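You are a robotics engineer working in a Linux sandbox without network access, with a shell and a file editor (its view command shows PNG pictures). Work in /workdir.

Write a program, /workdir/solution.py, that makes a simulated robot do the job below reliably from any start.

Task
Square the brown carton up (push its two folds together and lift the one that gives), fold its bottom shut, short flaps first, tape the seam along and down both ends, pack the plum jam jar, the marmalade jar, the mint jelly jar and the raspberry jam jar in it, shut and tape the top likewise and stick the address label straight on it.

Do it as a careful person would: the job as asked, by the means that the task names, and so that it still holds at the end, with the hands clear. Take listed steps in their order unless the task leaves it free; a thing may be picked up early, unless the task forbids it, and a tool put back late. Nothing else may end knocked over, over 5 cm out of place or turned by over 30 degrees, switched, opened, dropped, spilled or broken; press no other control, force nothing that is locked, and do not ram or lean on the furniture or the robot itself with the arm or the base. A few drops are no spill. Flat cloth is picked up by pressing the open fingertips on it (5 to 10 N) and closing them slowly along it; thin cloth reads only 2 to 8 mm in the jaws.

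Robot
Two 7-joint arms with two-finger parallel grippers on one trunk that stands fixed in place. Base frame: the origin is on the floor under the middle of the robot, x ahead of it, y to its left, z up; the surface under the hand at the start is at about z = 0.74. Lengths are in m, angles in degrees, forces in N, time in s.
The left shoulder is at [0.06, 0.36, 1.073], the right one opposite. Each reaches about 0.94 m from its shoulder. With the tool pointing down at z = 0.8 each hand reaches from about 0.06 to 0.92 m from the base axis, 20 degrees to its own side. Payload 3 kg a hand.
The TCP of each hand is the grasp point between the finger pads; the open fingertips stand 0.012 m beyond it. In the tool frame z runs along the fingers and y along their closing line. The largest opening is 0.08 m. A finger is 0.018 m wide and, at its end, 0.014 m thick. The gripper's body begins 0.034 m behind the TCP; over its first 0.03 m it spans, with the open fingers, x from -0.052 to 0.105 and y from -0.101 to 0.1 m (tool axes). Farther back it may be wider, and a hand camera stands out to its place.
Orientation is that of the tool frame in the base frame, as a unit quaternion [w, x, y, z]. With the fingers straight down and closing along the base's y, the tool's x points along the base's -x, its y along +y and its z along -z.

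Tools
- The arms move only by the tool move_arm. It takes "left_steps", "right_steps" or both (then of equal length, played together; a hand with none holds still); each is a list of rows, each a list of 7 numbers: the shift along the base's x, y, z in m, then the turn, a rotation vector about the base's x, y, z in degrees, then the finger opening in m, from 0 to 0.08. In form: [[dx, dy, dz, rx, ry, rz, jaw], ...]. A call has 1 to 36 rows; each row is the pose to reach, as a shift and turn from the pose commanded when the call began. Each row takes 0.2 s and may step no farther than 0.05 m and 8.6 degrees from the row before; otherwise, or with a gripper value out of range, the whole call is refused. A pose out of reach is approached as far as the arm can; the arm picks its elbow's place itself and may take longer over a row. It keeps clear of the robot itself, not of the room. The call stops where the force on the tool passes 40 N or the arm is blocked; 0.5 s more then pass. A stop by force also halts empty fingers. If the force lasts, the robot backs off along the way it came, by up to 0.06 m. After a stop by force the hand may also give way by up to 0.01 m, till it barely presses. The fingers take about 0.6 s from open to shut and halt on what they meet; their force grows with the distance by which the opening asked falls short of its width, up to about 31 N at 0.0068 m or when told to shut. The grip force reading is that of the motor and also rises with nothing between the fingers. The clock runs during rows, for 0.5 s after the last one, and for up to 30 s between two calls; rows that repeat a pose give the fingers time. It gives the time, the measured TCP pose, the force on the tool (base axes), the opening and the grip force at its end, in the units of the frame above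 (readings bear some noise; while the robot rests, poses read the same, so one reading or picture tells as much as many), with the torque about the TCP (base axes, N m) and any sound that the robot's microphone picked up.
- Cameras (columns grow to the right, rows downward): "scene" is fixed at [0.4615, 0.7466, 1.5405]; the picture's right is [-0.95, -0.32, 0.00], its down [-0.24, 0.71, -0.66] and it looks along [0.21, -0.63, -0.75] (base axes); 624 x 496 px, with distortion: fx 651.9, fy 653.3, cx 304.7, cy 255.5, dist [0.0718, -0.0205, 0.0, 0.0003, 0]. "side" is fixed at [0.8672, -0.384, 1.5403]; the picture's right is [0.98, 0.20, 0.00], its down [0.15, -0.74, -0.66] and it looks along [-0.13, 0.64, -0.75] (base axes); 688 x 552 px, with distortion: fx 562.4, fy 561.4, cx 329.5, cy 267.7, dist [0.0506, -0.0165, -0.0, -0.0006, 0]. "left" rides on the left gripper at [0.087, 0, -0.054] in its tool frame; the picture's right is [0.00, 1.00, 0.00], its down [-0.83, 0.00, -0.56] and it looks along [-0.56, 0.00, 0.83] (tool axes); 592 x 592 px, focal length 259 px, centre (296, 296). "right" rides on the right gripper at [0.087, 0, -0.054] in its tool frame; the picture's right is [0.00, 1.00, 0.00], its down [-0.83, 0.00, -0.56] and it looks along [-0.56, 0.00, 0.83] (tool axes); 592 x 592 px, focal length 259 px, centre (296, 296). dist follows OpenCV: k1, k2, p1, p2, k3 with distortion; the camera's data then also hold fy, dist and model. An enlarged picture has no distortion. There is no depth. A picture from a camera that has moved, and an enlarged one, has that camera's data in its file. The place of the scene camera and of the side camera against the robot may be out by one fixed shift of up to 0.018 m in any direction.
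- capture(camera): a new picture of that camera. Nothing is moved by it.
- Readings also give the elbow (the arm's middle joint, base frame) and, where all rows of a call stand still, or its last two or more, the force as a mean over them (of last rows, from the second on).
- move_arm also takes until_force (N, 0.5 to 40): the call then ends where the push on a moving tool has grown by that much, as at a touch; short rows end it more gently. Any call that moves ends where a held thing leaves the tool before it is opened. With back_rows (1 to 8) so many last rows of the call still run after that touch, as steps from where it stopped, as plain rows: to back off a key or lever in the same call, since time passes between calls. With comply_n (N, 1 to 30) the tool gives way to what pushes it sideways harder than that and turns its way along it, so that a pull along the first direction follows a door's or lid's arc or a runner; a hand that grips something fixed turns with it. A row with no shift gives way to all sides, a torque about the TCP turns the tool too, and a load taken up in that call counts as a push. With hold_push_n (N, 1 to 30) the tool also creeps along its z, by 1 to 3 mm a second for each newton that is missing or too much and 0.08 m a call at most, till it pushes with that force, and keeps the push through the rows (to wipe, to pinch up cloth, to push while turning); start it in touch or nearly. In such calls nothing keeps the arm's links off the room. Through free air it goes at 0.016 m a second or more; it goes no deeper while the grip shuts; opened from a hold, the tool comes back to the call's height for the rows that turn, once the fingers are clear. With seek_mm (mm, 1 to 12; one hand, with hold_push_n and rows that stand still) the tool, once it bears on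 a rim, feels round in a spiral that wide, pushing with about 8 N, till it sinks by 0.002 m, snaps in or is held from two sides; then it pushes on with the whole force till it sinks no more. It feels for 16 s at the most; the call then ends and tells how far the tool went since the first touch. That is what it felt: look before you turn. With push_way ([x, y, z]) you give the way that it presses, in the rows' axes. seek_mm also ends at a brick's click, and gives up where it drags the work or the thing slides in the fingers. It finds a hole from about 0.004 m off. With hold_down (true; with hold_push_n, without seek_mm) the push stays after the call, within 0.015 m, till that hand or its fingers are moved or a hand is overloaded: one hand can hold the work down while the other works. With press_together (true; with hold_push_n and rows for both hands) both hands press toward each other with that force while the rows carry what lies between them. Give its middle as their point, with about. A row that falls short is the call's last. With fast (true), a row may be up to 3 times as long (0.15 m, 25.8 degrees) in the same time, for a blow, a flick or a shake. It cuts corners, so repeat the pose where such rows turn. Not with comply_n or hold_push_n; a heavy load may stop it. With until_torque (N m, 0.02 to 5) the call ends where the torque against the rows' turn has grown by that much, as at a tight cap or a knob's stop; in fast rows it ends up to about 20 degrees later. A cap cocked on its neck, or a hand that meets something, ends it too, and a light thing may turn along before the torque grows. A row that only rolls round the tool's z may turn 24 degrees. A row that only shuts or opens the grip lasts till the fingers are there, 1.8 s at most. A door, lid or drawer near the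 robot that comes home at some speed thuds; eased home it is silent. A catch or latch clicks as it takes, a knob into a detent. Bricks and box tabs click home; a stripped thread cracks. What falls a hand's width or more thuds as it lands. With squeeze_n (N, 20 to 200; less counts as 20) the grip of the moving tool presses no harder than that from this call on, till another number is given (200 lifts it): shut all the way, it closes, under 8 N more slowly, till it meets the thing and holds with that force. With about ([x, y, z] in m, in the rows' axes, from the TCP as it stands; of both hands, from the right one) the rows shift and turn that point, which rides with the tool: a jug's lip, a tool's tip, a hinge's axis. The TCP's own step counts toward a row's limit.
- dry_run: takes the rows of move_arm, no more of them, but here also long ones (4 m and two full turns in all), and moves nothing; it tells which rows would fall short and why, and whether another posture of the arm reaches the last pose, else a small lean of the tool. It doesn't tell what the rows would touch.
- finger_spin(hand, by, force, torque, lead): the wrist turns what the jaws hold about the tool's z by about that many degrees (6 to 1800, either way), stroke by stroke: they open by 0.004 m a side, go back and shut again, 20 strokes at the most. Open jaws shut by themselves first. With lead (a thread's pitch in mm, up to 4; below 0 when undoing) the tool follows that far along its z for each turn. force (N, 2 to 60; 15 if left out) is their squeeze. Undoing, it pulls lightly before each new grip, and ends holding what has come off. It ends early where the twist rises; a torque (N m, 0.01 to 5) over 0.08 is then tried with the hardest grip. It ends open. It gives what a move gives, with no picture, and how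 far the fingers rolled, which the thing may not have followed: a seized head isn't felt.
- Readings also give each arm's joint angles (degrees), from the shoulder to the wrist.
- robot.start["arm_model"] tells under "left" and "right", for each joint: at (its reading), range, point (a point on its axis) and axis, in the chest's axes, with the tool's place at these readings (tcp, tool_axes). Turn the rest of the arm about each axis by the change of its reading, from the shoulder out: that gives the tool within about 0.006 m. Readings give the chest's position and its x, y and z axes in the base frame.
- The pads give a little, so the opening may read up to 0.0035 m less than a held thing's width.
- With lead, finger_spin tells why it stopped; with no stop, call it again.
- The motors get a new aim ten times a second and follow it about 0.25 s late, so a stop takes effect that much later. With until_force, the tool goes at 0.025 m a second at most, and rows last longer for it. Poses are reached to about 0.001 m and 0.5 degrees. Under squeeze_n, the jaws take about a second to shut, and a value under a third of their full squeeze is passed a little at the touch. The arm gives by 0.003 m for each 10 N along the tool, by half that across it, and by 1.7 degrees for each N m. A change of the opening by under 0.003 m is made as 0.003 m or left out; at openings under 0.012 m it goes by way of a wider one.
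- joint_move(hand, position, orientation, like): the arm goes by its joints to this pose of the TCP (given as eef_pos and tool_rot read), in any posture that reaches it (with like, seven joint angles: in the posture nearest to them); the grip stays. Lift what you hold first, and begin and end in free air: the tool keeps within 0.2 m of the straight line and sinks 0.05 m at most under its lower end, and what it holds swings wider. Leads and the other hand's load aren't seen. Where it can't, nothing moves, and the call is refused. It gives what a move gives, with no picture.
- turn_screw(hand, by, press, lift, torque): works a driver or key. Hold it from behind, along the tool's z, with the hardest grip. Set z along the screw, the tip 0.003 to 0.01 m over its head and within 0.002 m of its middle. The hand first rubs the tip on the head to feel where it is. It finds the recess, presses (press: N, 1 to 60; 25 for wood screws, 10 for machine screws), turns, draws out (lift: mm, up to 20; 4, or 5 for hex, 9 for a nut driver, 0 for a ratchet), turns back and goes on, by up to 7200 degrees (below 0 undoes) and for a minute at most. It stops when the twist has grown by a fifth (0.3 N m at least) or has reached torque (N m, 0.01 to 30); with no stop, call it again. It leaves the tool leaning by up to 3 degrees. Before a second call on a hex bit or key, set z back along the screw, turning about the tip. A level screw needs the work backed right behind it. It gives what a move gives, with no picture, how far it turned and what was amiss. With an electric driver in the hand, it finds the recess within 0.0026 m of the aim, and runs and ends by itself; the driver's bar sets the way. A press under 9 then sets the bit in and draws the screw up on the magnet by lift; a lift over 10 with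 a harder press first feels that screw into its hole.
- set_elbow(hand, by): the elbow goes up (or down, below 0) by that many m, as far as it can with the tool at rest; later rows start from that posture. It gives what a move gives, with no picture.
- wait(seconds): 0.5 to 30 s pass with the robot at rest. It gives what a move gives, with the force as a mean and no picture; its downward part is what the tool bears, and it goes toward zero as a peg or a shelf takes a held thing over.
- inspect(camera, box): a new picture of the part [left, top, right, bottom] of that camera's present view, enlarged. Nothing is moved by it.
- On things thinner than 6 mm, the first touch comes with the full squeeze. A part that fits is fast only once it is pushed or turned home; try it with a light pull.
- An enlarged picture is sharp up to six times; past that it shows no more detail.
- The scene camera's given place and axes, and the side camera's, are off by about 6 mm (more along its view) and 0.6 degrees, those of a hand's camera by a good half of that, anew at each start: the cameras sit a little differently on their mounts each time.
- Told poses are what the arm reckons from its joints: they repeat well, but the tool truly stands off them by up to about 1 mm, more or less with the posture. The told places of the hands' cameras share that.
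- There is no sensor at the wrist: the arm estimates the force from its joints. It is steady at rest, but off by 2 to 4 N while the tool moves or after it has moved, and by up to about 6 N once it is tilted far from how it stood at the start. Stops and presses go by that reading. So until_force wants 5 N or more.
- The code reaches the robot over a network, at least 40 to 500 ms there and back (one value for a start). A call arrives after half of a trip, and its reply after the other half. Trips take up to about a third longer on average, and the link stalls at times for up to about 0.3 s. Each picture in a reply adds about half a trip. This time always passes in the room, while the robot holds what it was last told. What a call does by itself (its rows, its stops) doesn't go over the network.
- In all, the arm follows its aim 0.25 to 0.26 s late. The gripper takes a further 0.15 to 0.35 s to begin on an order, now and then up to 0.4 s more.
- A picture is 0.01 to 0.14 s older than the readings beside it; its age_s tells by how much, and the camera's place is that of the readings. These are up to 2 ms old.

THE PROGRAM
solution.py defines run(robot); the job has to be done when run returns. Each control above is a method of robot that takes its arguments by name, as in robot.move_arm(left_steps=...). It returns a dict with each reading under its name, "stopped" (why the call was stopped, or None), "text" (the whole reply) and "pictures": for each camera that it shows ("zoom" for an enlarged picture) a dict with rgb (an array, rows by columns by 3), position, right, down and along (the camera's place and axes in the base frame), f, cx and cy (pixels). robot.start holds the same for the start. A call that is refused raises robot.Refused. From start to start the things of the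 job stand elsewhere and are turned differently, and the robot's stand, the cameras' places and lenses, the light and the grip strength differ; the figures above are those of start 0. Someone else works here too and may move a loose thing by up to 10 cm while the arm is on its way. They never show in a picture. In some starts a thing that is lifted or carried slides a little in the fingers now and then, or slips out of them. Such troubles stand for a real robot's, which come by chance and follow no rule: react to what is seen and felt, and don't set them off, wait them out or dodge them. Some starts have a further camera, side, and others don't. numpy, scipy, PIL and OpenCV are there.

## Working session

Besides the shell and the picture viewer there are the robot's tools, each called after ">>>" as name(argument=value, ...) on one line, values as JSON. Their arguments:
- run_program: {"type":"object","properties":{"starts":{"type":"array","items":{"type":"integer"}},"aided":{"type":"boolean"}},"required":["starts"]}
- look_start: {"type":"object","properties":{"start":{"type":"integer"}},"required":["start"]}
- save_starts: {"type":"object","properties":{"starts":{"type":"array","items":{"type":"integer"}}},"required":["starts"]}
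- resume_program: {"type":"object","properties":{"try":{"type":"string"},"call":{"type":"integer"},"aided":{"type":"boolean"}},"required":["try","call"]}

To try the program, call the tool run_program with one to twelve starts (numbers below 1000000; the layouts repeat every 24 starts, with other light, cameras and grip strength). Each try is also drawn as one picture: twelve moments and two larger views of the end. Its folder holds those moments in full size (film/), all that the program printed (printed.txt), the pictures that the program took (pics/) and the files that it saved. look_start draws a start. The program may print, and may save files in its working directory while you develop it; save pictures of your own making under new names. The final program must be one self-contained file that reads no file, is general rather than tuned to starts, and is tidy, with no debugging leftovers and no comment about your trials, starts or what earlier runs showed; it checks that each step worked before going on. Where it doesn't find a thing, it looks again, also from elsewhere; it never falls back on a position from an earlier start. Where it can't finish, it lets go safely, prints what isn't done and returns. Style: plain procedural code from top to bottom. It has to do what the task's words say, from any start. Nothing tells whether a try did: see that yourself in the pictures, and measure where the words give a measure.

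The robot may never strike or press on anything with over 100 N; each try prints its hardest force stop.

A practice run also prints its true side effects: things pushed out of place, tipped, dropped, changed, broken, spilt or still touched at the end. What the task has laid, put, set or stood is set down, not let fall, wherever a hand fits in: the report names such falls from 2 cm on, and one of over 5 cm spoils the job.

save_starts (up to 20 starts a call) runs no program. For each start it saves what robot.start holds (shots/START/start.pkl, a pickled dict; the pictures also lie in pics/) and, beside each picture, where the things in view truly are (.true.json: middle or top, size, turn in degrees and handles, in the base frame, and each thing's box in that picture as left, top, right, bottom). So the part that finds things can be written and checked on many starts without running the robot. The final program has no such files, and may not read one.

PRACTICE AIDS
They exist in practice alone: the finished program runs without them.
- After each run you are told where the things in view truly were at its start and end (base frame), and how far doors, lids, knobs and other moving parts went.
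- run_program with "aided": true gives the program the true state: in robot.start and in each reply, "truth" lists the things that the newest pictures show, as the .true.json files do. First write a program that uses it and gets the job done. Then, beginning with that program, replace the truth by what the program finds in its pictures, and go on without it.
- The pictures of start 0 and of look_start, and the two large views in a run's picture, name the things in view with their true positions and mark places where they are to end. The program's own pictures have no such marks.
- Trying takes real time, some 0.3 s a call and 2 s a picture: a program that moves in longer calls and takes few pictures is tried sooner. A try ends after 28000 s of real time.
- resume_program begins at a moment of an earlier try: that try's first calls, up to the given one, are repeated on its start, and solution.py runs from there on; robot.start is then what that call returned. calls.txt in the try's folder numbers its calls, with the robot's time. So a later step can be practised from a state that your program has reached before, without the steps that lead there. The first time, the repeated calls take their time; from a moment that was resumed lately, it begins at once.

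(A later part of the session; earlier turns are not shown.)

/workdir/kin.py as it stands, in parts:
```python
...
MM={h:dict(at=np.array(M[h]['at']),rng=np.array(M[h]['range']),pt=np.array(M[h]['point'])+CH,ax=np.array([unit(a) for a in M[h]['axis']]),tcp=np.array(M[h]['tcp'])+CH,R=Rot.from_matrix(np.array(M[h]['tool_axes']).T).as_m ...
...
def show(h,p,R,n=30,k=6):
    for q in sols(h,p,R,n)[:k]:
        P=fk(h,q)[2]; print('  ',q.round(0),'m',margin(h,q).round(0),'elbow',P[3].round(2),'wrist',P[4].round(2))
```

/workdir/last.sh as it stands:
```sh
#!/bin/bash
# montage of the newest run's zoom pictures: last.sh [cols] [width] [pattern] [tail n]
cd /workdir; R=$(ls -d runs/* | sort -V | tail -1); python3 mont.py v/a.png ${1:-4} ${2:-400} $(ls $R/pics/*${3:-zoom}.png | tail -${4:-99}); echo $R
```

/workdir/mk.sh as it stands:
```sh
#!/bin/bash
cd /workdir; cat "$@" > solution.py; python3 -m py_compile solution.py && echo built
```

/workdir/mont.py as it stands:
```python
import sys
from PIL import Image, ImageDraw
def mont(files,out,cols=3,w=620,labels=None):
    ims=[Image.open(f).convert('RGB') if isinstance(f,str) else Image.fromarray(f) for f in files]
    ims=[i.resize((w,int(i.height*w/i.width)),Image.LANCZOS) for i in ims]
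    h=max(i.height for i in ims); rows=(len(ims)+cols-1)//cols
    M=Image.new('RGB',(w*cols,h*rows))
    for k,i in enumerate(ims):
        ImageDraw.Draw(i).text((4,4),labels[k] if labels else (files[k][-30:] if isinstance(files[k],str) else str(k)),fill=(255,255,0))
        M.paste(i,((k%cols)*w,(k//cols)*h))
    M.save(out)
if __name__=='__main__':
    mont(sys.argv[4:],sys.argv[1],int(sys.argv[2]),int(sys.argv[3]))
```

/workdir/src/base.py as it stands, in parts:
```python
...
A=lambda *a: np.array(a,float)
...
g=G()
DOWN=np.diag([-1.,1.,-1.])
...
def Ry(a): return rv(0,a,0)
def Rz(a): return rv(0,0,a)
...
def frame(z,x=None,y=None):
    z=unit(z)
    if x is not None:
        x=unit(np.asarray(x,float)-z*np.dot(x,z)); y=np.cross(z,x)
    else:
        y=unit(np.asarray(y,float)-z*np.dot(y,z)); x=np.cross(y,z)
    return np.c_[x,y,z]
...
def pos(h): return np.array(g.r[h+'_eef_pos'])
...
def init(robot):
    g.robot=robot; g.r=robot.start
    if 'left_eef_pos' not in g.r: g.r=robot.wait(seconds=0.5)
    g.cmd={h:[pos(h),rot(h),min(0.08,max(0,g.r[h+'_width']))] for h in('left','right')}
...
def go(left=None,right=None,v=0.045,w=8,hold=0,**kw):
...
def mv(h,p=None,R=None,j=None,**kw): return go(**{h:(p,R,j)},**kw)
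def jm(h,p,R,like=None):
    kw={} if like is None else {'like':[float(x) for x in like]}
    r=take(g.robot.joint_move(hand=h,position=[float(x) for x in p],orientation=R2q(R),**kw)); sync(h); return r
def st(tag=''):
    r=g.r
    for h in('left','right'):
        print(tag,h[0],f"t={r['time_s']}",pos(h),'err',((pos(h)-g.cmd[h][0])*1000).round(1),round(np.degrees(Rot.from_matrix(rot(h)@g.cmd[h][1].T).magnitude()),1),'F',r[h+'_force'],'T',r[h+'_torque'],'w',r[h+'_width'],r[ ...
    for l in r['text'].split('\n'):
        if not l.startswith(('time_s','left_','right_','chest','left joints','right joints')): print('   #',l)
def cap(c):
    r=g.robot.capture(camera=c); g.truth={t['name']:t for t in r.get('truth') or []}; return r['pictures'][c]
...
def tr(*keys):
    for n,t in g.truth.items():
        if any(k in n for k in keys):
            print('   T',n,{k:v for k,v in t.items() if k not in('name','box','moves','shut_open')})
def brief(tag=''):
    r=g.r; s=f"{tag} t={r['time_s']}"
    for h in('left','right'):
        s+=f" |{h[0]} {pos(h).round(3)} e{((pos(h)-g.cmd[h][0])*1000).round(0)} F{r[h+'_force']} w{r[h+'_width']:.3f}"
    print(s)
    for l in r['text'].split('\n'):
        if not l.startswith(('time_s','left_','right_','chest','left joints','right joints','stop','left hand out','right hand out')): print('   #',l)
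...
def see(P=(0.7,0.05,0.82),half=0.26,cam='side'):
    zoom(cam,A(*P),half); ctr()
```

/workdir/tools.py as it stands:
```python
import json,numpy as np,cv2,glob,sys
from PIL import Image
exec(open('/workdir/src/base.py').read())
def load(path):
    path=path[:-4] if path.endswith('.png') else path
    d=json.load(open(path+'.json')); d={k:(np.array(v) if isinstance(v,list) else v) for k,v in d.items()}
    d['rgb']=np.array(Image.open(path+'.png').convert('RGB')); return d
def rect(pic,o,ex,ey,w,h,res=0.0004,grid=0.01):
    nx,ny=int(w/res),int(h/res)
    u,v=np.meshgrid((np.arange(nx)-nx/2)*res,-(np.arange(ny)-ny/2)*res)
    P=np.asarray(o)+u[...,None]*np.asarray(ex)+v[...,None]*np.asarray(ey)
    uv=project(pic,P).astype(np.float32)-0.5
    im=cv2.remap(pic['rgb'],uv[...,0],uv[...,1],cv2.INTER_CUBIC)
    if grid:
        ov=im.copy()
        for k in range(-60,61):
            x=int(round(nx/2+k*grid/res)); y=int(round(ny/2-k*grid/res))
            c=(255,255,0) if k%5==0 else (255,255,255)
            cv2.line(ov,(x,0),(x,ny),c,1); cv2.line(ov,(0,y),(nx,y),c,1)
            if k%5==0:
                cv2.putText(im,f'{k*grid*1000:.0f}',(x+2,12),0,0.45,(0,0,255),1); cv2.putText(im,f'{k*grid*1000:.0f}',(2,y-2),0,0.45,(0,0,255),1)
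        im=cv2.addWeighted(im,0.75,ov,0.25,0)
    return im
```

View /workdir/start0/pics/000_scene.png

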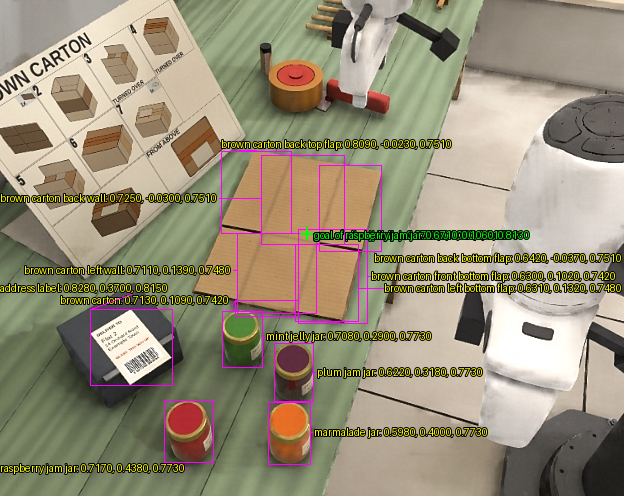

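```bash
cd /workdir && ls src shots/17 shots/17/pics && python3 -c "
import json,glob
for f in sorted(glob.glob('shots/17/pics/*true.json'))[:1]:
    d=json.load(open(f))
    for t in (d if isinstance(d,list) else d.get('things',d)):
        print({k:v for k,v in t.items() if k!='box'})
" | cut -c1-420; cat solution.py | tail -40; cat runs/015_start17/calls.txt | cut -c1-120 | tail -60
```

```text
shots/17:
pics
start.pkl

shots/17/pics:
000_left.json
000_left.png
000_left.true.json
000_right.json
000_right.png
000_right.true.json
000_scene.json
000_scene.png
000_scene.true.json
000_side.json
000_side.png
000_side.true.json

src:
base.py
e1.py
{'name': 'brown carton', 'centre': [0.74, 0.12, 0.742], 'size': [0.2, 0.096, 0.004], 'yaw': -90.0, 'tilt': 0, 'foot_top_z': [0.74, 0.743]}
{'name': 'plum jam jar', 'centre': [0.615, 0.32, 0.773], 'size': [0.052, 0.052, 0.067], 'yaw': -100.0, 'tilt': 0, 'foot_top_z': [0.74, 0.807]}
{'name': 'brown carton inside', 'top': [0.698, 0.12, 0.813], 'size': [0.188, 0.128], 'yaw': -90.0}
{'name': 'marmalade jar', 'centre': [0.615, 0.405, 0.773], 'size': [0.052, 0.052, 0.067], 'yaw': -88.0, 'tilt': 0, 'foot_top_z': [0.74, 0.807]}
{'name': 'mint jelly jar', 'centre': [0.7, 0.32, 0.773], 'size': [0.052, 0.052, 0.067], 'yaw': -76.0, 'tilt': 0, 'foot_top_z': [0.74, 0.807]}
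{'name': 'raspberry jam jar', 'centre': [0.7, 0.405, 0.773], 'size': [0.052, 0.052, 0.067], 'yaw': -64.0, 'tilt': 0, 'foot_top_z': [0.74, 0.807]}
{'name': 'address label', 'centre': [0.808, 0.37, 0.815], 'size': [0.06, 0.1, 0.0], 'yaw': -90.0, 'tilt': 0, 'foot_top_z': [0.814, 0.816]}
{'name': 'brown carton back bottom flap', 'centre': [0.656, -0.02, 0.751], 'handles': [[0.629, -0.052, 0.751]], 'moves': 'turns', 'axis': [0.0, -1.0, 0.0], 'pivot': [0.692, -0.02, 0.751], 'now': 0.0, 'shut_open': [90.0, 0.0]}
{'name': 'brown carton right bottom flap', 'centre': [0.66, -0.05, 0.744], 'handles': [[0.633, -0.028, 0.743]], 'moves': 'turns', 'axis': [0.0, 1.0, -0.03], 'pivot': [0.696, -0.05, 0.744], 'now': -0.0, 'shut_open': [90.0, 0.0]}
{'name': 'brown carton back wall', 'centre': [0.74, -0.02, 0.751], 'moves': 'turns', 'axis': [-1.0, 0.0, 0.0], 'pivot': [0.74, -0.12, 0.749], 'now': 178.0, 'shut_open': [90.0, 0.0]}
{'name': 'brown carton front bottom flap', 'centre': [0.656, 0.12, 0.742], 'handles': [[0.629, 0.152, 0.742]], 'moves': 'turns', 'axis': [0.0, 1.0, 0.0], 'pivot': [0.692, 0.12, 0.742], 'now': 0.0, 'shut_open': [90.0, 0.0]}
{'name': 'brown carton back top flap', 'centre': [0.824, -0.02, 0.751], 'handles': [[0.851, -0.02, 0.751]], 'moves': 'turns', 'axis': [0.0, 1.0, 0.0], 'pivot': [0.788, -0.02, 0.751], 'now': 0.0, 'shut_open': [90.0, 0.0]}
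{'name': 'brown carton left bottom flap', 'centre': [0.66, 0.15, 0.748], 'handles': [[0.633, 0.128, 0.749]], 'moves': 'turns', 'axis': [0.0, -1.0, 0.03], 'pivot': [0.696, 0.15, 0.748], 'now': 0.0, 'shut_open': [90.0, 0.0]}
{'name': 'brown carton left wall', 'centre': [0.74, 0.15, 0.748], 'moves': 'turns', 'axis': [-1.0, 0.0, 0.0], 'pivot': [0.74, 0.08, 0.749], 'now': 2.0, 'shut_open': [90.0, 0.0]}
{'name': 'brown carton front top flap', 'centre': [0.824, 0.12, 0.742], 'handles': [[0.851, 0.12, 0.742]], 'moves': 'turns', 'axis': [0.0, -1.0, 0.0], 'pivot': [0.788, 0.12, 0.742], 'now': 0.0, 'shut_open': [90.0, 0.0]}
{'name': 'brown carton left top flap', 'centre': [0.82, 0.15, 0.748], 'handles': [[0.847, 0.15, 0.748]], 'moves': 'turns', 'axis': [0.0, 1.0, -0.03], 'pivot': [0.784, 0.15, 0.748], 'now': 0.0, 'shut_open': [90.0, 0.0]}
    for h in('left','right'):
        s+=f" |{h[0]} {pos(h).round(3)} e{((pos(h)-g.cmd[h][0])*1000).round(0)} F{r[h+'_force']} w{r[h+'_width']:.3f}"
    print(s)
    for l in r['text'].split('\n'):
        if not l.startswith(('time_s','left_','right_','chest','left joints','right joints','stop','left hand out','right hand out')): print('   #',l)
def ctr(all_=None):
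    T=g.truth; s=''
    if 'brown carton' in T: t=T['brown carton']; s+=f"C{t['centre']} y{t['yaw']} t{t['tilt']} "
    for n,t in sorted(T.items()):
        if 'now' in t: s+=''.join(w[0] for w in n.split()[2:])+f"={t['now']:.0f} "
    print('     ',s)
def see(P=(0.7,0.05,0.82),half=0.26,cam='side'):
    zoom(cam,A(*P),half); ctr()
def tw():
    cap('side'); T=g.truth; c=T.get('brown carton',{'centre':0,'tilt':0})
    return f"C{c['centre']} t{c['tilt']} "+' '.join(f"{n.split()[2]}={t['now']}" for n,t in T.items() if 'wall' in n)[:11]+f" F{force('right')} {force('left')}"
def run(robot):
    init(robot)
    x=0.621; yh=-0.051
    RR=Rz(90)@DOWN
    go(left=(pos('left')+A(0,0.02,0.15),),right=(A(x,-0.2,0.88),RR))
    R=Ry(-80)@Rz(-90)@DOWN
    jm('left',A(0.45,0.05,0.85),R,[60,45,-13,129,-125,65,88]); st()
    go(left=[(A(0.46,0.03,0.742),R,0.024),(A(0.511,0.03,0.742),)],v=0.02); brief()
    mv('left',j=0,hold=3); brief(); see((0.6,0,0.8))
    def P(a):
        a=np.radians(a); c=A(x,yh-0.125*np.cos(a),0.743+0.125*np.sin(a))
        return c+A(0,-0.012,0.012)
    go(right=[(A(x,-0.2,0.80),),(A(x,-0.185,0.80),)],v=0.02)
    def P(a):
        a=np.radians(a)
        if a<np.pi/2: return A(x,yh-0.14*np.cos(a)-0.012,0.743+0.14*np.sin(a)-0.003)
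        return A(x,yh-0.125*np.cos(a)-0.012,0.743+0.125*np.sin(a)+0.012)
    cur=29
    for top in (90,110,130,150):
        go(right=[(P(a),) for a in range(cur,top+1,5)]+[(P(top),)],v=0.015,hold=2); print('top',top,tw())
        if top==150: see((0.6,0,0.8))
        go(right=[(P(a)+A(0,0,0.008),) for a in range(top,24,-5)],v=0.015,hold=2); print('  rest',tw())
        cur=25
    see((0.6,0,0.8))
3 7.2 s move_arm
4 8.3 s move_arm
5 11.6 s move_arm
6 13.0 s move_arm
7 15.6 s move_arm
8 15.7 s capture
9 17.6 s move_arm
10 17.6 s capture
11 19.3 s move_arm
12 19.4 s capture
13 21.4 s move_arm
14 23.2 s move_arm
15 23.2 s capture
16 25.3 s move_arm
17 25.4 s capture
18 27.6 s move_arm
19 27.7 s capture
20 30.1 s move_arm
21 30.2 s capture
22 32.6 s move_arm
23 34.4 s move_arm
24 34.5 s capture
25 36.6 s move_arm
26 36.6 s capture
27 38.7 s move_arm
28 39.5 s move_arm
29 39.5 s capture
30 40.4 s move_arm
31 40.5 s capture
32 41.5 s move_arm
33 41.6 s capture
34 43.0 s move_arm
35 43.1 s capture
36 45.0 s move_arm
37 45.1 s capture
38 46.5 s move_arm
39 51.0 s joint_move
40 53.4 s move_arm
41 55.2 s move_arm
42 55.3 s capture
43 55.4 s inspect
44 57.0 s move_arm
45 60.8 s move_arm
46 60.9 s capture
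47 64.8 s move_arm
48 64.8 s capture
49 69.7 s move_arm
50 69.8 s capture
51 74.4 s move_arm
52 74.5 s capture
53 80.2 s move_arm
54 80.3 s capture
55 85.7 s move_arm
56 85.8 s capture
57 91.7 s move_arm
58 91.8 s capture
59 91.9 s inspect
60 93.1 s move_arm
61 93.2 s capture
62 93.3 s inspect
```

```bash
cd /workdir && cat kin.py && cat runs/015_start17/printed.txt | cut -c1-250
```

```text
import pickle,numpy as np
from tools import *
M=pickle.load(open('/workdir/shots/17/start.pkl','rb'))['arm_model']
CH=A(0,0,1.073)
def _rm(a,t):
    K=np.array([[0,-a[2],a[1]],[a[2],0,-a[0]],[-a[1],a[0],0]]); return np.eye(3)+np.sin(t)*K+(1-np.cos(t))*K@K
MM={h:dict(at=np.array(M[h]['at']),rng=np.array(M[h]['range']),pt=np.array(M[h]['point'])+CH,ax=np.array([unit(a) for a in M[h]['axis']]),tcp=np.array(M[h]['tcp'])+CH,R=Rot.from_matrix(np.array(M[h]['tool_axes']).T).as_matrix()) for h in M}
def fk(h,q):
    m=MM[h]; R=np.eye(3); t=np.zeros(3); P=[];X=[]
    for i in range(7):
        p=R@m['pt'][i]+t; a=R@m['ax'][i]; P.append(p); X.append(a)
        Q=_rm(a,np.radians(q[i]-m['at'][i])); R=Q@R; t=Q@(t-p)+p
    return R@m['tcp']+t,R@m['R'],np.array(P),np.array(X)
def ik(h,p,R,q,iters=60,centre=0.0):
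    m=MM[h]; q=np.array(q,float); mid=m['rng'].mean(1); half=(m['rng'][:,1]-m['rng'][:,0])/2
    for it in range(iters):
        pp,RR,P,X=fk(h,q)
        e=np.r_[p-pp,0.3*Rot.from_matrix(R@RR.T).as_rotvec()]
        if np.linalg.norm(e)<1e-4 and (centre==0 or it>iters//2): break
        J=np.vstack([np.cross(X,pp-P).T,0.3*X.T])
        Ji=J.T@np.linalg.inv(J@J.T+1e-4*np.eye(6))
        d=np.degrees(Ji@e)
        if centre and it<iters//2:
            u=(q-mid)/half; d+=(np.eye(7)-Ji@J)@(-centre*u**5*10)
        s=np.abs(d).max(); d*=min(1,12/s) if s>0 else 1
        q=np.clip(q+d,m['rng'][:,0],m['rng'][:,1])
    pp,RR,P,X=fk(h,q)
    return q,np.linalg.norm(np.r_[p-pp,0.3*Rot.from_matrix(R@RR.T).as_rotvec()])
def margin(h,q): r=MM[h]['rng']; return np.minimum(q-r[:,0],r[:,1]-q).min()
def sols(h,p,R,n=30,seed=0):
    rg=np.random.default_rng(seed); r=MM[h]['rng']; out=[]
    for k in range(n):
        q=rg.uniform(r[:,0],r[:,1])*0.8; q[3]=rg.uniform(50,150)
        q,e=ik(h,p,R,q,80,1.0)
        if e<1e-3 and not any(np.abs(q-o).max()<20 for o in out): out.append(q)
    out.sort(key=lambda q:-margin(h,q))
    return out
def show(h,p,R,n=30,k=6):
    for q in sols(h,p,R,n)[:k]:
        P=fk(h,q)[2]; print('  ',q.round(0),'m',margin(h,q).round(0),'elbow',P[3].round(2),'wrist',P[4].round(2))
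 l t=51.0 [0.4499 0.0504 0.85  ] err [0. 0. 0.] 0.0 F [-1.8, -0.4, -0.3] T [-0.26, -0.22, 0.04] w 0.04 0.0 q [66.6, 23.6, -10.3, 145.1, -120.3, 70.4, 82.1]
 r t=51.0 [ 0.6209 -0.1996  0.8805] err [-0.1  0.4  0.5] 0.3 F [-2.8, -1.5, 0.5] T [0.18, -0.06, 0.04] w 0.04 0.0 q [-9.0, 23.6, 25.3, 119.9, -15.4, 39.4, -63.9]
 t=53.4 |l [0.511 0.03  0.742] e[-0. -0. -0.] F[-1.7, -0.4, -0.3] w0.024 |r [ 0.621 -0.2    0.88 ] e[0. 1. 0.] F[-1.9, 1.7, 0.9] w0.040
 t=55.2 |l [0.512 0.029 0.746] e[ 1. -1.  4.] F[-2.6, 1.3, 7.8] w0.004 |r [ 0.621 -0.2    0.881] e[-0.  0.  1.] F[-1.6, 1.4, 0.9] w0.040
      C[0.623, 0.048, 0.742] y-90.0 t0 bbf=0 btf=0 bw=151 fbf=4 lbf=-1 lw=29 rbf=-0 rtf=-0 rw=29 
top 90 C[0.623, 0.049, 0.742] t0 right=90.3  F[-0.8 -1.   0.5] [-2.   1.3  8.7]
  rest C[0.623, 0.049, 0.742] t0 right=37.1  F[0.5 1.6 0.6] [-2.1  1.4  9.2]
top 110 C[0.623, 0.049, 0.742] t0 right=110.4 F[ 1.1 -1.2 -0.1] [-2.   1.6  9.3]
  rest C[0.623, 0.049, 0.742] t0 right=48.4  F[-1.2  0.5 -0.6] [-1.9  1.6  9.4]
top 130 C[0.623, 0.049, 0.742] t0 right=130.5 F[-2.2 -0.4 -0.3] [-2.   1.5  9.3]
  rest C[0.623, 0.048, 0.742] t0 right=74.1  F[-0.4  0.7 -1.4] [-2.   1.3  9.2]
  STOP stopped in row 26 (right hand): the force on the tool passed its limit at 50 N (the readings are from after th
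top 150 C[0.626, 0.057, 0.742] t0 right=135.0 F[-1.9 -2.1  3.8] [-3.6  1.7  5.1]
      C[0.626, 0.057, 0.742] y-89.0 t0 bbf=0 btf=0 bw=45 fbf=6 ftf=0 lbf=-1 rbf=-2 rtf=-0 rw=135 
  STOP stopped in row 3 (right hand): the force on the tool passed its limit at 45 N (the readings are from after the
  rest C[0.628, 0.062, 0.742] t0 right=135.0 F[-0.9 -2.6  3.8] [-3.1  0.9  1.3]
      C[0.628, 0.062, 0.742] y-89.0 t0 bbf=0 btf=0 bw=45 fbf=6 ftf=0 lbf=-1 rbf=-2 rtf=-0 rw=135 
```

```bash
cd /workdir && cat > /tmp/k1.py <<'E'
import sys; sys.path.insert(0,'/workdir')
from kin import *
print(MM['right']['rng'].T); print(MM['left']['rng'].T)
def Rp(th,s):
    t=np.radians(th); return frame(A(1,0,0),x=s*A(0,-np.cos(t),np.sin(t)))
for h in('right','left'):
  for s in(1,-1):
    for th in(25,135):
        t=np.radians(th); print(h,s,th)
        show(h,A(0.52,-0.08-0.07*np.cos(t),0.743+0.07*np.sin(t)),Rp(th,s),20,3)
print('tape')
for x,z,a in((0.78,1.05,0),(0.78,0.98,0),(0.6,1.1,0),(0.42,0.98,50),(0.42,0.91,50)):
    R=Ry(-a)@frame(A(0,1,0),x=A(0,0,1)); print(x,z,a); show('right',A(x,0.02,z),R,20,3)
E
python3 /tmp/k1.py
```

```text
[[-164.  -99. -164.    6. -164.  -33. -209.]
 [ 164.   99.  164.  174.  164.  179.  119.]]
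[[-164.  -99. -164.    6. -164.  -33. -209.]
 [ 164.   99.  164.  174.  164.  179.  119.]]
right 1 25
   [  72.   48.  -25.  138. -127.   77.   79.] m 36.0 elbow [ 0.18 -0.1   1.23] wrist [ 0.31 -0.12  0.86]
   [ -74.  -72.  131.  135. -113.   49.   94.] m 25.0 elbow [ 0.03 -0.04  1.12] wrist [ 0.31 -0.1   0.85]
   [  26.   44.   12.  142. -145.   98.   61.] m 19.0 elbow [ 0.3  -0.22  1.25] wrist [ 0.31 -0.15  0.86]
right 1 135
   [  71.   45.  -18.  128. -121.   75.  -45.] m 43.0 elbow [ 0.17 -0.1   1.24] wrist [ 0.31 -0.03  0.88]
   [  98.   58.  -43.  126. -109.   55.  -37.] m 41.0 elbow [ 0.07 -0.05  1.19] wrist [ 0.31 -0.02  0.88]
   [  39.   43.   12.  130. -133.   91.  -55.] m 31.0 elbow [ 0.26 -0.17  1.25] wrist [ 0.31 -0.05  0.88]
right -1 25
   [  71.   48.  -24.  138. -127.   78. -101.] m 36.0 elbow [ 0.18 -0.1   1.23] wrist [ 0.31 -0.12  0.86]
   [ 100.   66.  -46.  136. -116.   55.  -89.] m 33.0 elbow [ 0.06 -0.04  1.15] wrist [ 0.31 -0.1   0.85]
   [ -79.  -67.  134.  136. -116.   55.  -89.] m 30.0 elbow [ 0.06 -0.04  1.15] wrist [ 0.31 -0.1   0.85]
right -1 135
   [-32.  97.  55. 133. 156. 107.  65.] m 2.0 elbow [ 0.36 -0.47  0.99] wrist [ 0.31 -0.11  0.82]
   [  21.   48.   27.  132. -142.   99.  117.] m 2.0 elbow [ 0.31 -0.22  1.23] wrist [ 0.31 -0.06  0.88]
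left 1 25
   [  55.   57.    7.  100. -121.   84.  -87.] m 42.0 elbow [0.23 0.1  1.18] wrist [ 0.31 -0.11  0.85]
   [ 96.  68. -39.  99. -90.  53. -80.] m 31.0 elbow [0.08 0.04 1.13] wrist [ 0.31 -0.12  0.86]
   [-74. -78. 128.  99. -76.  41. -82.] m 21.0 elbow [0.03 0.03 1.09] wrist [ 0.31 -0.12  0.86]
left 1 135
   [  85.   52.  -29.  119. -110.   65.   42.] m 47.0 elbow [0.12 0.07 1.21] wrist [ 0.31 -0.03  0.88]
   [  38.   47.   17.  122. -132.   92.   28.] m 32.0 elbow [0.27 0.16 1.23] wrist [ 0.31 -0.01  0.88]
   [-66. -78. 122. 118. -89.  34.  47.] m 21.0 elbow [-0.01  0.04  1.1 ] wrist [ 0.31 -0.03  0.88]
left -1 25
   [  42.   60.   22.  102. -131.   92.   88.] m 31.0 elbow [0.27 0.13 1.17] wrist [ 0.31 -0.1   0.85]
   [  70.   58.   -9.  100. -111.   74.   96.] m 23.0 elbow [0.18 0.07 1.17] wrist [ 0.31 -0.12  0.86]
   [-65. -91. 116. 101. -57.  28.  92.] m 8.0 elbow [-0.    0.04  1.03] wrist [ 0.31 -0.11  0.85]
left -1 135
   [  48.   46.    7.  122. -127.   87. -148.] m 37.0 elbow [0.24 0.14 1.23] wrist [ 0.31 -0.01  0.88]
   [ 111.   73.  -55.  118.  -93.   39. -133.] m 26.0 elbow [0.01 0.04 1.12] wrist [ 0.31 -0.03  0.88]
   [ -69.  -74.  125.  118.  -92.   38. -133.] m 25.0 elbow [0.01 0.04 1.12] wrist [ 0.31 -0.03  0.88]
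tape
0.78 1.05 0
   [ 5. 51. 16. 71. 87. 70. 59.] m 48.0 elbow [ 0.35 -0.31  1.21] wrist [ 0.7  -0.19  1.1 ]
   [ 30.  52. -24.  71. 113.  87.  61.] m 47.0 elbow [ 0.33 -0.24  1.21] wrist [ 0.7  -0.19  1.09]
   [-10.  57.  41.  71.  68.  59.  61.] m 42.0 elbow [ 0.36 -0.36  1.19] wrist [ 0.7  -0.19  1.09]
0.78 0.98 0
   [ 25.  57. -17.  69. 111.  85.  56.] m 42.0 elbow [ 0.35 -0.25  1.18] wrist [ 0.71 -0.19  1.03]
   [ 5. 57. 17. 68. 87. 70. 54.] m 42.0 elbow [ 0.37 -0.31  1.18] wrist [ 0.71 -0.19  1.03]
   [-8. 63. 39. 69. 69. 61. 56.] m 36.0 elbow [ 0.37 -0.35  1.16] wrist [ 0.71 -0.19  1.03]
0.6 1.1 0
   [  1.  17.  20. 116. 100.  71.  46.] m 58.0 elbow [ 0.22 -0.33  1.35] wrist [ 0.54 -0.19  1.16]
   [-44.  48.  80. 116.  72.  38.  48.] m 51.0 elbow [ 0.29 -0.47  1.27] wrist [ 0.53 -0.19  1.16]
   [ 72.  27. -59. 117. 118.  92.  52.] m 46.0 elbow [ 0.18 -0.21  1.34] wrist [ 0.53 -0.19  1.15]
0.42 0.98 50
   [-48.  38.  77. 143. 102.  47. -37.] m 31.0 elbow [ 0.26 -0.46  1.31] wrist [ 0.4  -0.19  1.07]
   [  2.  10.  26. 145. 114.  75. -29.] m 29.0 elbow [ 0.19 -0.32  1.37] wrist [ 0.39 -0.19  1.06]
   [ 44.   9. -16. 146. 117.  80. -26.] m 28.0 elbow [ 0.17 -0.29  1.37] wrist [ 0.38 -0.19  1.06]
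0.42 0.91 50
   [-36.  44.  62. 140. 100.  50. -45.] m 34.0 elbow [ 0.3  -0.45  1.27] wrist [ 0.41 -0.19  1.  ]
   [ -0.  24.  27. 142. 111.  74. -38.] m 32.0 elbow [ 0.25 -0.32  1.33] wrist [ 0.4  -0.19  1.  ]
   [ 35.  21.  -8. 143. 117.  85. -34.] m 31.0 elbow [ 0.22 -0.26  1.34] wrist [ 0.4  -0.19  0.99]
```

```bash
cd /workdir && cat > src/e1.py <<'E'
def run(robot):
    init(robot)
    x=0.621; yh=-0.049; zh=0.743
    go(left=(pos('left')+A(0,0.04,0.2),),right=(A(x,-0.2,0.9),Rz(90)@DOWN))
    def W(th,r=0.07,xx=0.527):
        t=np.radians(th); w=A(0,-np.cos(t),np.sin(t)); n=A(0,np.sin(t),np.cos(t))
        return A(xx,yh,zh)+r*w-0.0015*n,frame(A(1,0,0),x=w)
    p,R=W(29)
    jm('right',p+A(-0.07,0,0.06),R,[72,48,-25,138,-127,77,79]); st()
    go(right=[(p-A(0.06,0,0),R,0.03),(p,)],v=0.02); brief(); see((0.6,0,0.8)); tr('right bottom'); cap('right')
    mv('right',j=0,hold=3); brief()
    go(right=[W(a) for a in list(range(30,131,5))+[132]],hold=5); brief(); see((0.6,0,0.8))
    go(right=[W(a) for a in range(130,89,-5)],hold=1); brief(); see((0.6,0,0.8))
    p0,R0=W(90); piv=A(0.739,0.051,0.74)
    def T(f,s):
        Q=Rz(-90*s)@Ry(f)
        return piv+(A(0.67,0.103,0.74)-piv)*s+Q@(p0-piv)+A(0,0,0.001),Q@R0
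    for a,b in((0,30),(30,60),(60,80),(80,90)):
        go(right=[T(f,np.clip((f-10)/70,0,1)) for f in np.arange(a+2,b+1,2)]); brief(); see((0.65,0,0.85))
    st()
    mv('right',j=0.04,hold=3); see((0.65,0,0.85))
    mv('right',pos('right')+A(0,0,0.1)); see((0.65,0,0.85)); tr('carton')
E
./mk.sh src/base.py src/e1.py
```

```text
built
```

>>> resume_program(try="runs/014_start17", call=37, aided=true)

```text
start 17: the program ran to its end; ended at 75 s after 23 calls; force stops 0; side effects: none; picture: runs/016_start17/film.png
truly, at the start (base frame, m): brown carton middle [0.74, 0.12, 0.742], turned -90.0 degrees; plum jam jar middle [0.615, 0.32, 0.773], turned -100.0 degrees; brown carton inside top [0.698, 0.12, 0.813], turned -90.0 degrees; marmalade jar middle [0.615, 0.405, 0.773], turned -88.0 degrees; mint jelly jar middle [0.7, 0.32, 0.773], turned -76.0 degrees; raspberry jam jar middle [0.7, 0.405, 0.773], turned -64.0 degrees; address label middle [0.808, 0.37, 0.815], turned -90.0 degrees; brown carton back bottom flap middle [0.656, -0.02, 0.751], turned to 0.0 degrees (shut 90.0, open 0.0); brown carton right bottom flap middle [0.66, -0.05, 0.744], turned to -0.0 degrees (shut 90.0, open 0.0); brown carton back wall middle [0.74, -0.02, 0.751], turned to 178.0 degrees (shut 90.0, open 0.0); brown carton front bottom flap middle [0.656, 0.12, 0.742], turned to 0.0 degrees (shut 90.0, open 0.0); brown carton back top flap middle [0.824, -0.02, 0.751], turned to 0.0 degrees (shut 90.0, open 0.0); brown carton left bottom flap middle [0.66, 0.15, 0.748], turned to 0.0 degrees (shut 90.0, open 0.0); brown carton left wall middle [0.74, 0.15, 0.748], turned to 2.0 degrees (shut 90.0, open 0.0); brown carton front top flap middle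 [0.824, 0.12, 0.742], turned to 0.0 degrees (shut 90.0, open 0.0); brown carton left top flap middle [0.82, 0.15, 0.748], turned to 0.0 degrees (shut 90.0, open 0.0)
truly, at the end (base frame, m): brown carton middle [0.655, 0.057, 0.742], turned -92.0 degrees; plum jam jar middle [0.615, 0.325, 0.773], turned -99.0 degrees; brown carton inside top [0.613, 0.059, 0.813], turned -92.0 degrees; marmalade jar middle [0.615, 0.405, 0.773], turned -88.0 degrees; mint jelly jar middle [0.7, 0.32, 0.773], turned -76.0 degrees; raspberry jam jar middle [0.7, 0.405, 0.773], turned -64.0 degrees; address label middle [0.808, 0.37, 0.815], turned -90.0 degrees; brown carton left bottom flap middle [0.576, 0.093, 0.764], turned to -0.0 degrees (shut 90.0, open 0.0); brown carton left wall middle [0.656, 0.09, 0.764], turned to 15.2 degrees (shut 90.0, open 0.0); brown carton front bottom flap middle [0.571, 0.06, 0.742], turned to 0.2 degrees (shut 90.0, open 0.0); brown carton back bottom flap middle [0.567, -0.075, 0.782], turned to 0.8 degrees (shut 90.0, open 0.0); brown carton back wall middle [0.65, -0.078, 0.782], turned to 164.8 degrees (shut 90.0, open 0.0); brown carton left top flap middle [0.736, 0.088, 0.764], turned to 0.0 degrees (shut 90.0, open 0.0); brown carton right bottom flap middle [0.57, -0.108, 0.76], turned to -0.0 degrees (shut 90.0, open 0.0); brown carton front top flap middle [0.739, 0.055, 0.742], turned to 0.1 degrees (shut 90.0, open 0.0); brown carton back top flap middle [0.734, -0.08, 0.782], turned to 0.0 degrees (shut 90.0, open 0.0)
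truly, parts that move: brown carton back bottom flap turns from 90 (shut) to 0 (open) degrees: 0 at the start, 0 to 0.8 on the way, 0.8 at the end; brown carton right bottom flap turns from 90 (shut) to 0 (open) degrees: -0 at the start, -0 to -0 on the way, -0 at the end; brown carton back wall turns from 90 (shut) to 0 (open) degrees: 178 at the start, 151 to 178 on the way, 164.8 at the end; brown carton front bottom flap turns from 90 (shut) to 0 (open) degrees: 0 at the start, 0 to 0.2 on the way, 0.2 at the end; brown carton back top flap turns from 90 (shut) to 0 (open) degrees: 0 at the start, 0 to 0 on the way, 0 at the end; brown carton left bottom flap turns from 90 (shut) to 0 (open) degrees: 0 at the start, 0 to 0 on the way, -0 at the end; brown carton left wall turns from 90 (shut) to 0 (open) degrees: 2 at the start, 2 to 29 on the way, 15.2 at the end; brown carton front top flap turns from 90 (shut) to 0 (open) degrees: 0 at the start, 0 to 0.1 on the way, 0.1 at the end
 
 l t=71.7 [0.6217 0.2046 0.9545] err [ 0.1  0.1 -0.6] 0.0 F [0.3, 0.3, 0.1] T [-0.13, -0.1, -0.15] w 0.04 0.0 q [-56.8, 34.6, 69.9, 123.3, -8.8, 39.5, -75.5]
 r t=71.7 [0.5638 0.076  0.9431] err [0. 0. 0.] 0.0 F [-0.1, 0.2, -0.4] T [0.03, 0.16, 0.07] w 0.0 32.6 q [67.4, 34.1, -19.7, 96.1, -38.5, 62.6, -62.6]
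   # right hand out of reach, approached as far as the arm can: row 1 (row 1: the arm would meet the other arm; short by 0.003 m and 7.0 degrees)
      C[0.655, 0.057, 0.742] y-92.0 t0 bbf=1 bw=165 fbf=0 ftf=0 lbf=-0 ltf=0 lw=15 rbf=-0 rw=15 
  REACH ['right hand out of reach, approached as far as the arm can: row 1 (row 1: the arm would meet the other arm; short by 0.033 m and 0.0 degrees)']
      C[0.655, 0.057, 0.742] y-92.0 t0 bbf=1 bw=165 fbf=0 ftf=0 lbf=-0 ltf=0 lw=15 rbf=-0 rw=15 
   T brown carton {'centre': [0.655, 0.057, 0.742], 'size': [0.2, 0.096, 0.004], 'yaw': -92.0, 'tilt': 0, 'foot_top_z': [0.74, 0.743]}
   T brown carton inside {'top': [0.613, 0.059, 0.813], 'size': [0.188, 0.128], 'yaw': -92.0}
   T brown carton left bottom flap {'centre': [0.576, 0.093, 0.764], 'handles': [[0.548, 0.072, 0.77]], 'axis': [-0.03, -0.96, 0.26], 'pivot': [0.612, 0.092, 0.764], 'now': -0.0}
   T brown carton left wall {'centre': [0.656, 0.09, 0.764], 'axis': [-1.0, 0.03, 0.0], 'pivot': [0.654, 0.022, 0.781], 'now': 15.2}
   T brown carton front bottom flap {'centre': [0.571, 0.06, 0.742], 'handles': [[0.545, 0.093, 0.742]], 'axis': [0.03, 1.0, 0.0], 'pivot': [0.607, 0.059, 0.742], 'now': 0.2}
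   T brown carton back bottom flap {'centre': [0.567, -0.075, 0.782], 'handles': [[0.538, -0.106, 0.781]], 'axis': [-0.03, -1.0, 0.0], 'pivot': [0.602, -0.076, 0.782], 'now': 0.8}
   T brown carton back wall {'centre': [0.65, -0.078, 0.782], 'axis': [-1.0, 0.03, 0.0], 'pivot': [0.647, -0.178, 0.78], 'now': 164.8}
   T brown carton left top flap {'centre': [0.736, 0.088, 0.764], 'handles': [[0.763, 0.087, 0.764]], 'axis': [0.03, 0.96, -0.26], 'pivot': [0.7, 0.089, 0.764], 'now': 0.0}
   T brown carton right bottom flap {'centre': [0.57, -0.108, 0.76], 'handles': [[0.543, -0.085, 0.754]], 'axis': [0.03, 0.96, -0.26], 'pivot': [0.605, -0.109, 0.76], 'now': -0.0}
   T brown carton front top flap {'centre': [0.739, 0.055, 0.742], 'handles': [[0.766, 0.054, 0.742]], 'axis': [-0.03, -1.0, 0.0], 'pivot': [0.703, 0.056, 0.742], 'now': 0.1}
   T brown carton right wall {'centre': [0.649, -0.111, 0.76], 'axis': [-1.0, 0.03, 0.0], 'pivot': [0.652, -0.043, 0.743], 'now': 15.2}
```

```bash
cd /workdir && cat runs/016_start17/printed.txt | cut -c1-260 | head -40; ./last.sh 4 400
```

```text
 l t=50.5 [0.6217 0.2045 0.9546] err [ 0.1 -0.  -0.5] 0.1 F [-0.3, 0.5, -0.3] T [-0.29, -0.07, 0.08] w 0.04 0.2 q [-56.8, 34.6, 69.9, 123.3, -8.8, 39.5, -75.5]
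 r t=50.5 [ 0.4568 -0.1113  0.8352] err [0. 0. 0.] 0.0 F [1.6, -0.6, -0.6] T [0.24, -0.01, 0.23] w 0.04 0.0 q [79.0, 32.8, -22.9, 148.7, -120.9, 79.1, 66.6]
 t=52.5 |l [0.622 0.205 0.955] e[ 0.  0. -0.] F[0.0, 0.4, -0.1] w0.040 |r [ 0.527 -0.11   0.776] e[-0.  1.  1.] F[0.1, -0.3, -2.1] w0.030
      C[0.647, 0.052, 0.742] y-85.0 t0 bbf=1 btf=0 bw=159 fbf=0 lbf=-0 lw=21 rbf=-0 rtf=-0 rw=21 
   T brown carton right bottom flap {'centre': [0.582, -0.121, 0.766], 'handles': [[0.553, -0.102, 0.759]], 'axis': [-0.08, 0.93, -0.35], 'pivot': [0.618, -0.118, 0.766], 'now': -0.0}
 t=54.7 |l [0.622 0.204 0.954] e[ 0. -0. -1.] F[0.3, 0.7, 0.0] w0.040 |r [ 0.527 -0.111  0.776] e[0. 0. 0.] F[2.4, -0.6, -1.3] w0.000
 t=60.7 |l [0.622 0.204 0.954] e[ 0. -0. -1.] F[0.7, 0.6, 0.4] w0.040 |r [ 0.527 -0.003  0.796] e[0. 0. 0.] F[1.5, -0.2, 0.1] w0.000
      C[0.655, 0.057, 0.742] y-92.0 t0 bbf=1 btf=0 bw=166 fbf=0 ftf=0 lbf=-0 lw=14 rbf=-0 rw=14 
 t=63.4 |l [0.622 0.204 0.954] e[ 0. -0. -1.] F[-0.1, 1.7, 0.5] w0.040 |r [ 0.528 -0.05   0.814] e[0. 1. 1.] F[-0.2, -0.7, 1.4] w0.000
      C[0.655, 0.057, 0.742] y-92.0 t0 bbf=1 btf=0 bw=165 fbf=0 lbf=-0 lw=15 rbf=-0 rtf=-0 rw=15 
 t=67.3 |l [0.622 0.205 0.954] e[ 0.  0. -1.] F[0.0, 1.3, 0.9] w0.040 |r [0.543 0.038 0.91 ] e[0. 0. 0.] F[-0.1, 0.2, 0.3] w0.000
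      C[0.655, 0.057, 0.742] y-92.0 t0 bbf=1 btf=0 bw=165 fbf=0 lbf=-0 ltf=0 lw=15 rbf=-0 rw=15 
  REACH ['right hand out of reach, approached as far as the arm can: row 9 (row 9: the arm would meet the other arm; short by 0.007 m and 4.0 degrees)']
 t=69.8 |l [0.622 0.205 0.954] e[ 0.  0. -1.] F[0.3, 0.4, 0.1] w0.040 |r [0.564 0.076 0.943] e[0. 0. 0.] F[-0.1, 0.2, -0.5] w0.000
      C[0.655, 0.057, 0.742] y-92.0 t0 bbf=1 bw=165 fbf=0 ftf=0 lbf=-0 ltf=0 lw=15 rbf=-0 rw=15 
  REACH ['right hand out of reach, approached as far as the arm can: row 1 (row 1: the arm would meet the other arm; short by 0.007 m and 7.0 degrees)']
 t=70.8 |l [0.622 0.205 0.954] e[ 0.  0. -1.] F[0.3, 0.3, 0.1] w0.040 |r [0.564 0.076 0.943] e[0. 0. 0.] F[0.1, 0.1, -0.3] w0.000
      C[0.655, 0.057, 0.742] y-92.0 t0 bbf=1 bw=165 fbf=0 ftf=0 lbf=-0 ltf=0 lw=15 rbf=-0 rw=15 
  REACH ['right hand out of reach, approached as far as the arm can: row 1 (row 1: the arm would meet the other arm; short by 0.003 m and 7.0 degrees)']
 t=71.7 |l [0.622 0.205 0.954] e[ 0.  0. -1.] F[0.3, 0.3, 0.1] w0.040 |r [0.564 0.076 0.943] e[0. 0. 0.] F[-0.1, 0.2, -0.4] w0.000
      C[0.655, 0.057, 0.742] y-92.0 t0 bbf=1 bw=165 fbf=0 ftf=0 lbf=-0 ltf=0 lw=15 rbf=-0 rw=15 
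 l t=71.7 [0.6217 0.2046 0.9545] err [ 0.1  0.1 -0.6] 0.0 F [0.3, 0.3, 0.1] T [-0.13, -0.1, -0.15] w 0.04 0.0 q [-56.8, 34.6, 69.9, 123.3, -8.8, 39.5, -75.5]
 r t=71.7 [0.5638 0.076  0.9431] err [0. 0. 0.] 0.0 F [-0.1, 0.2, -0.4] T [0.03, 0.16, 0.07] w 0.0 32.6 q [67.4, 34.1, -19.7, 96.1, -38.5, 62.6, -62.6]
   # right hand out of reach, approached as far as the arm can: row 1 (row 1: the arm would meet the other arm; short by 0.003 m and 7.0 degrees)
      C[0.655, 0.057, 0.742] y-92.0 t0 bbf=1 bw=165 fbf=0 ftf=0 lbf=-0 ltf=0 lw=15 rbf=-0 rw=15 
  REACH ['right hand out of reach, approached as far as the arm can: row 1 (row 1: the arm would meet the other arm; short by 0.033 m and 0.0 degrees)']
      C[0.655, 0.057, 0.742] y-92.0 t0 bbf=1 bw=165 fbf=0 ftf=0 lbf=-0 ltf=0 lw=15 rbf=-0 rw=15 
   T brown carton {'centre': [0.655, 0.057, 0.742], 'size': [0.2, 0.096, 0.004], 'yaw': -92.0, 'tilt': 0, 'foot_top_z': [0.74, 0.743]}
   T brown carton inside {'top': [0.613, 0.059, 0.813], 'size': [0.188, 0.128], 'yaw': -92.0}
   T brown carton left bottom flap {'centre': [0.576, 0.093, 0.764], 'handles': [[0.548, 0.072, 0.77]], 'axis': [-0.03, -0.96, 0.26], 'pivot': [0.612, 0.092, 0.764], 'now': -0.0}
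   T brown carton left wall {'centre': [0.656, 0.09, 0.764], 'axis': [-1.0, 0.03, 0.0], 'pivot': [0.654, 0.022, 0.781], 'now': 15.2}
   T brown carton front bottom flap {'centre': [0.571, 0.06, 0.742], 'handles': [[0.545, 0.093, 0.742]], 'axis': [0.03, 1.0, 0.0], 'pivot': [0.607, 0.059, 0.742], 'now': 0.2}
   T brown carton back bottom flap {'centre': [0.567, -0.075, 0.782], 'handles': [[0.538, -0.106, 0.781]], 'axis': [-0.03, -1.0, 0.0], 'pivot': [0.602, -0.076, 0.782], 'now': 0.8}
   T brown carton back wall {'centre': [0.65, -0.078, 0.782], 'axis': [-1.0, 0.03, 0.0], 'pivot': [0.647, -0.178, 0.78], 'now': 164.8}
   T brown carton left top flap {'centre': [0.736, 0.088, 0.764], 'handles': [[0.763, 0.087, 0.764]], 'axis': [0.03, 0.96, -0.26], 'pivot': [0.7, 0.089, 0.764], 'now': 0.0}
   T brown carton right bottom flap {'centre': [0.57, -0.108, 0.76], 'handles': [[0.543, -0.085, 0.754]], 'axis': [0.03, 0.96, -0.26], 'pivot': [0.605, -0.109, 0.76], 'now': -0.0}
   T brown carton front top flap {'centre': [0.739, 0.055, 0.742], 'handles': [[0.766, 0.054, 0.742]], 'axis': [-0.03, -1.0, 0.0], 'pivot': [0.703, 0.056, 0.742], 'now': 0.1}
   T brown carton right wall {'centre': [0.649, -0.111, 0.76], 'axis': [-1.0, 0.03, 0.0], 'pivot': [0.652, -0.043, 0.743], 'now': 15.2}
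runs/016_start17
```

View /workdir/v/a.png

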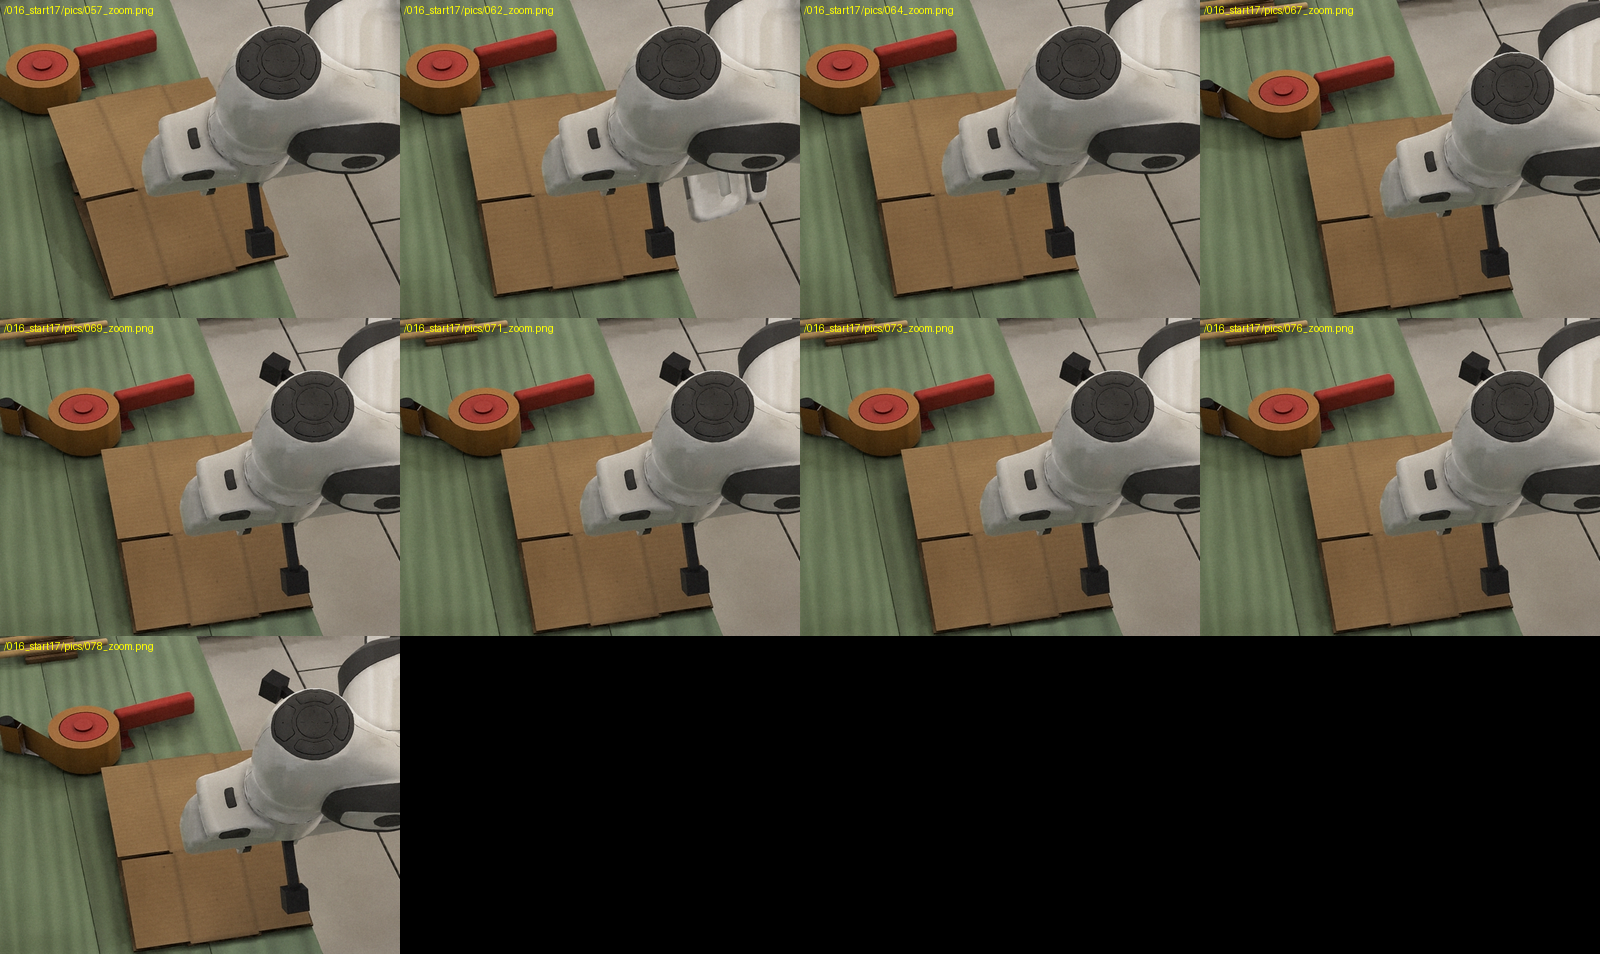

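```bash
cd /workdir && cat > src/e1.py <<'E'
def run(robot):
    init(robot)
    x=0.621; yh=-0.049; zh=0.743
    see((0.6,0,0.8))
    go(left=[(pos('left')+A(0,0.04,0.2),),(A(0.5,0.4,1.05),)],right=[(A(x,-0.2,0.9),Rz(90)@DOWN),(A(0.48,-0.2,0.98),)]); see((0.6,0,0.8))
    def W(th,r=0.065,xx=0.527):
        t=np.radians(th); w=A(0,-np.cos(t),np.sin(t)); n=A(0,np.sin(t),np.cos(t))
        return A(xx,yh,zh)+r*w-0.0015*n,frame(A(1,0,0),x=w)
    p,R=W(29)
    jm('right',p+A(-0.08,0,0.17),R,[72,48,-25,138,-127,77,79]); see((0.6,0,0.8))
    go(right=(p-A(0.07,0,0),R,0.022)); see((0.6,0,0.8)); cap('right')
    go(right=(p,),v=0.02); brief(); see((0.6,0,0.8)); cap('right')
    mv('right',j=0,hold=3); brief()
    if g.r['right_width']<0.001: return
    go(right=[W(a) for a in list(range(30,131,5))+[132]],hold=5); brief(); see((0.6,0,0.8))
    go(right=[W(a) for a in range(130,89,-5)],hold=1); brief(); see((0.6,0,0.8))
    p0,R0=W(90); piv=A(0.739,0.051,0.74)
    def T(f,s):
        Q=Rz(-90*s)@Ry(f)
        return piv+(A(0.67,0.103,0.74)-piv)*s+Q@(p0-piv)+A(0,0,0.001),Q@R0
    for a,b in((0,30),(30,60),(60,80),(80,90)):
        go(right=[T(f,np.clip((f-10)/70,0,1)) for f in np.arange(a+2,b+1,2)]); brief(); see((0.65,0,0.85))
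    mv('right',j=0.04,hold=3); see((0.65,0,0.85))
    mv('right',pos('right')+A(0,0,0.1)); see((0.65,0,0.85))
E
./mk.sh src/base.py src/e1.py
```

```text
built
```

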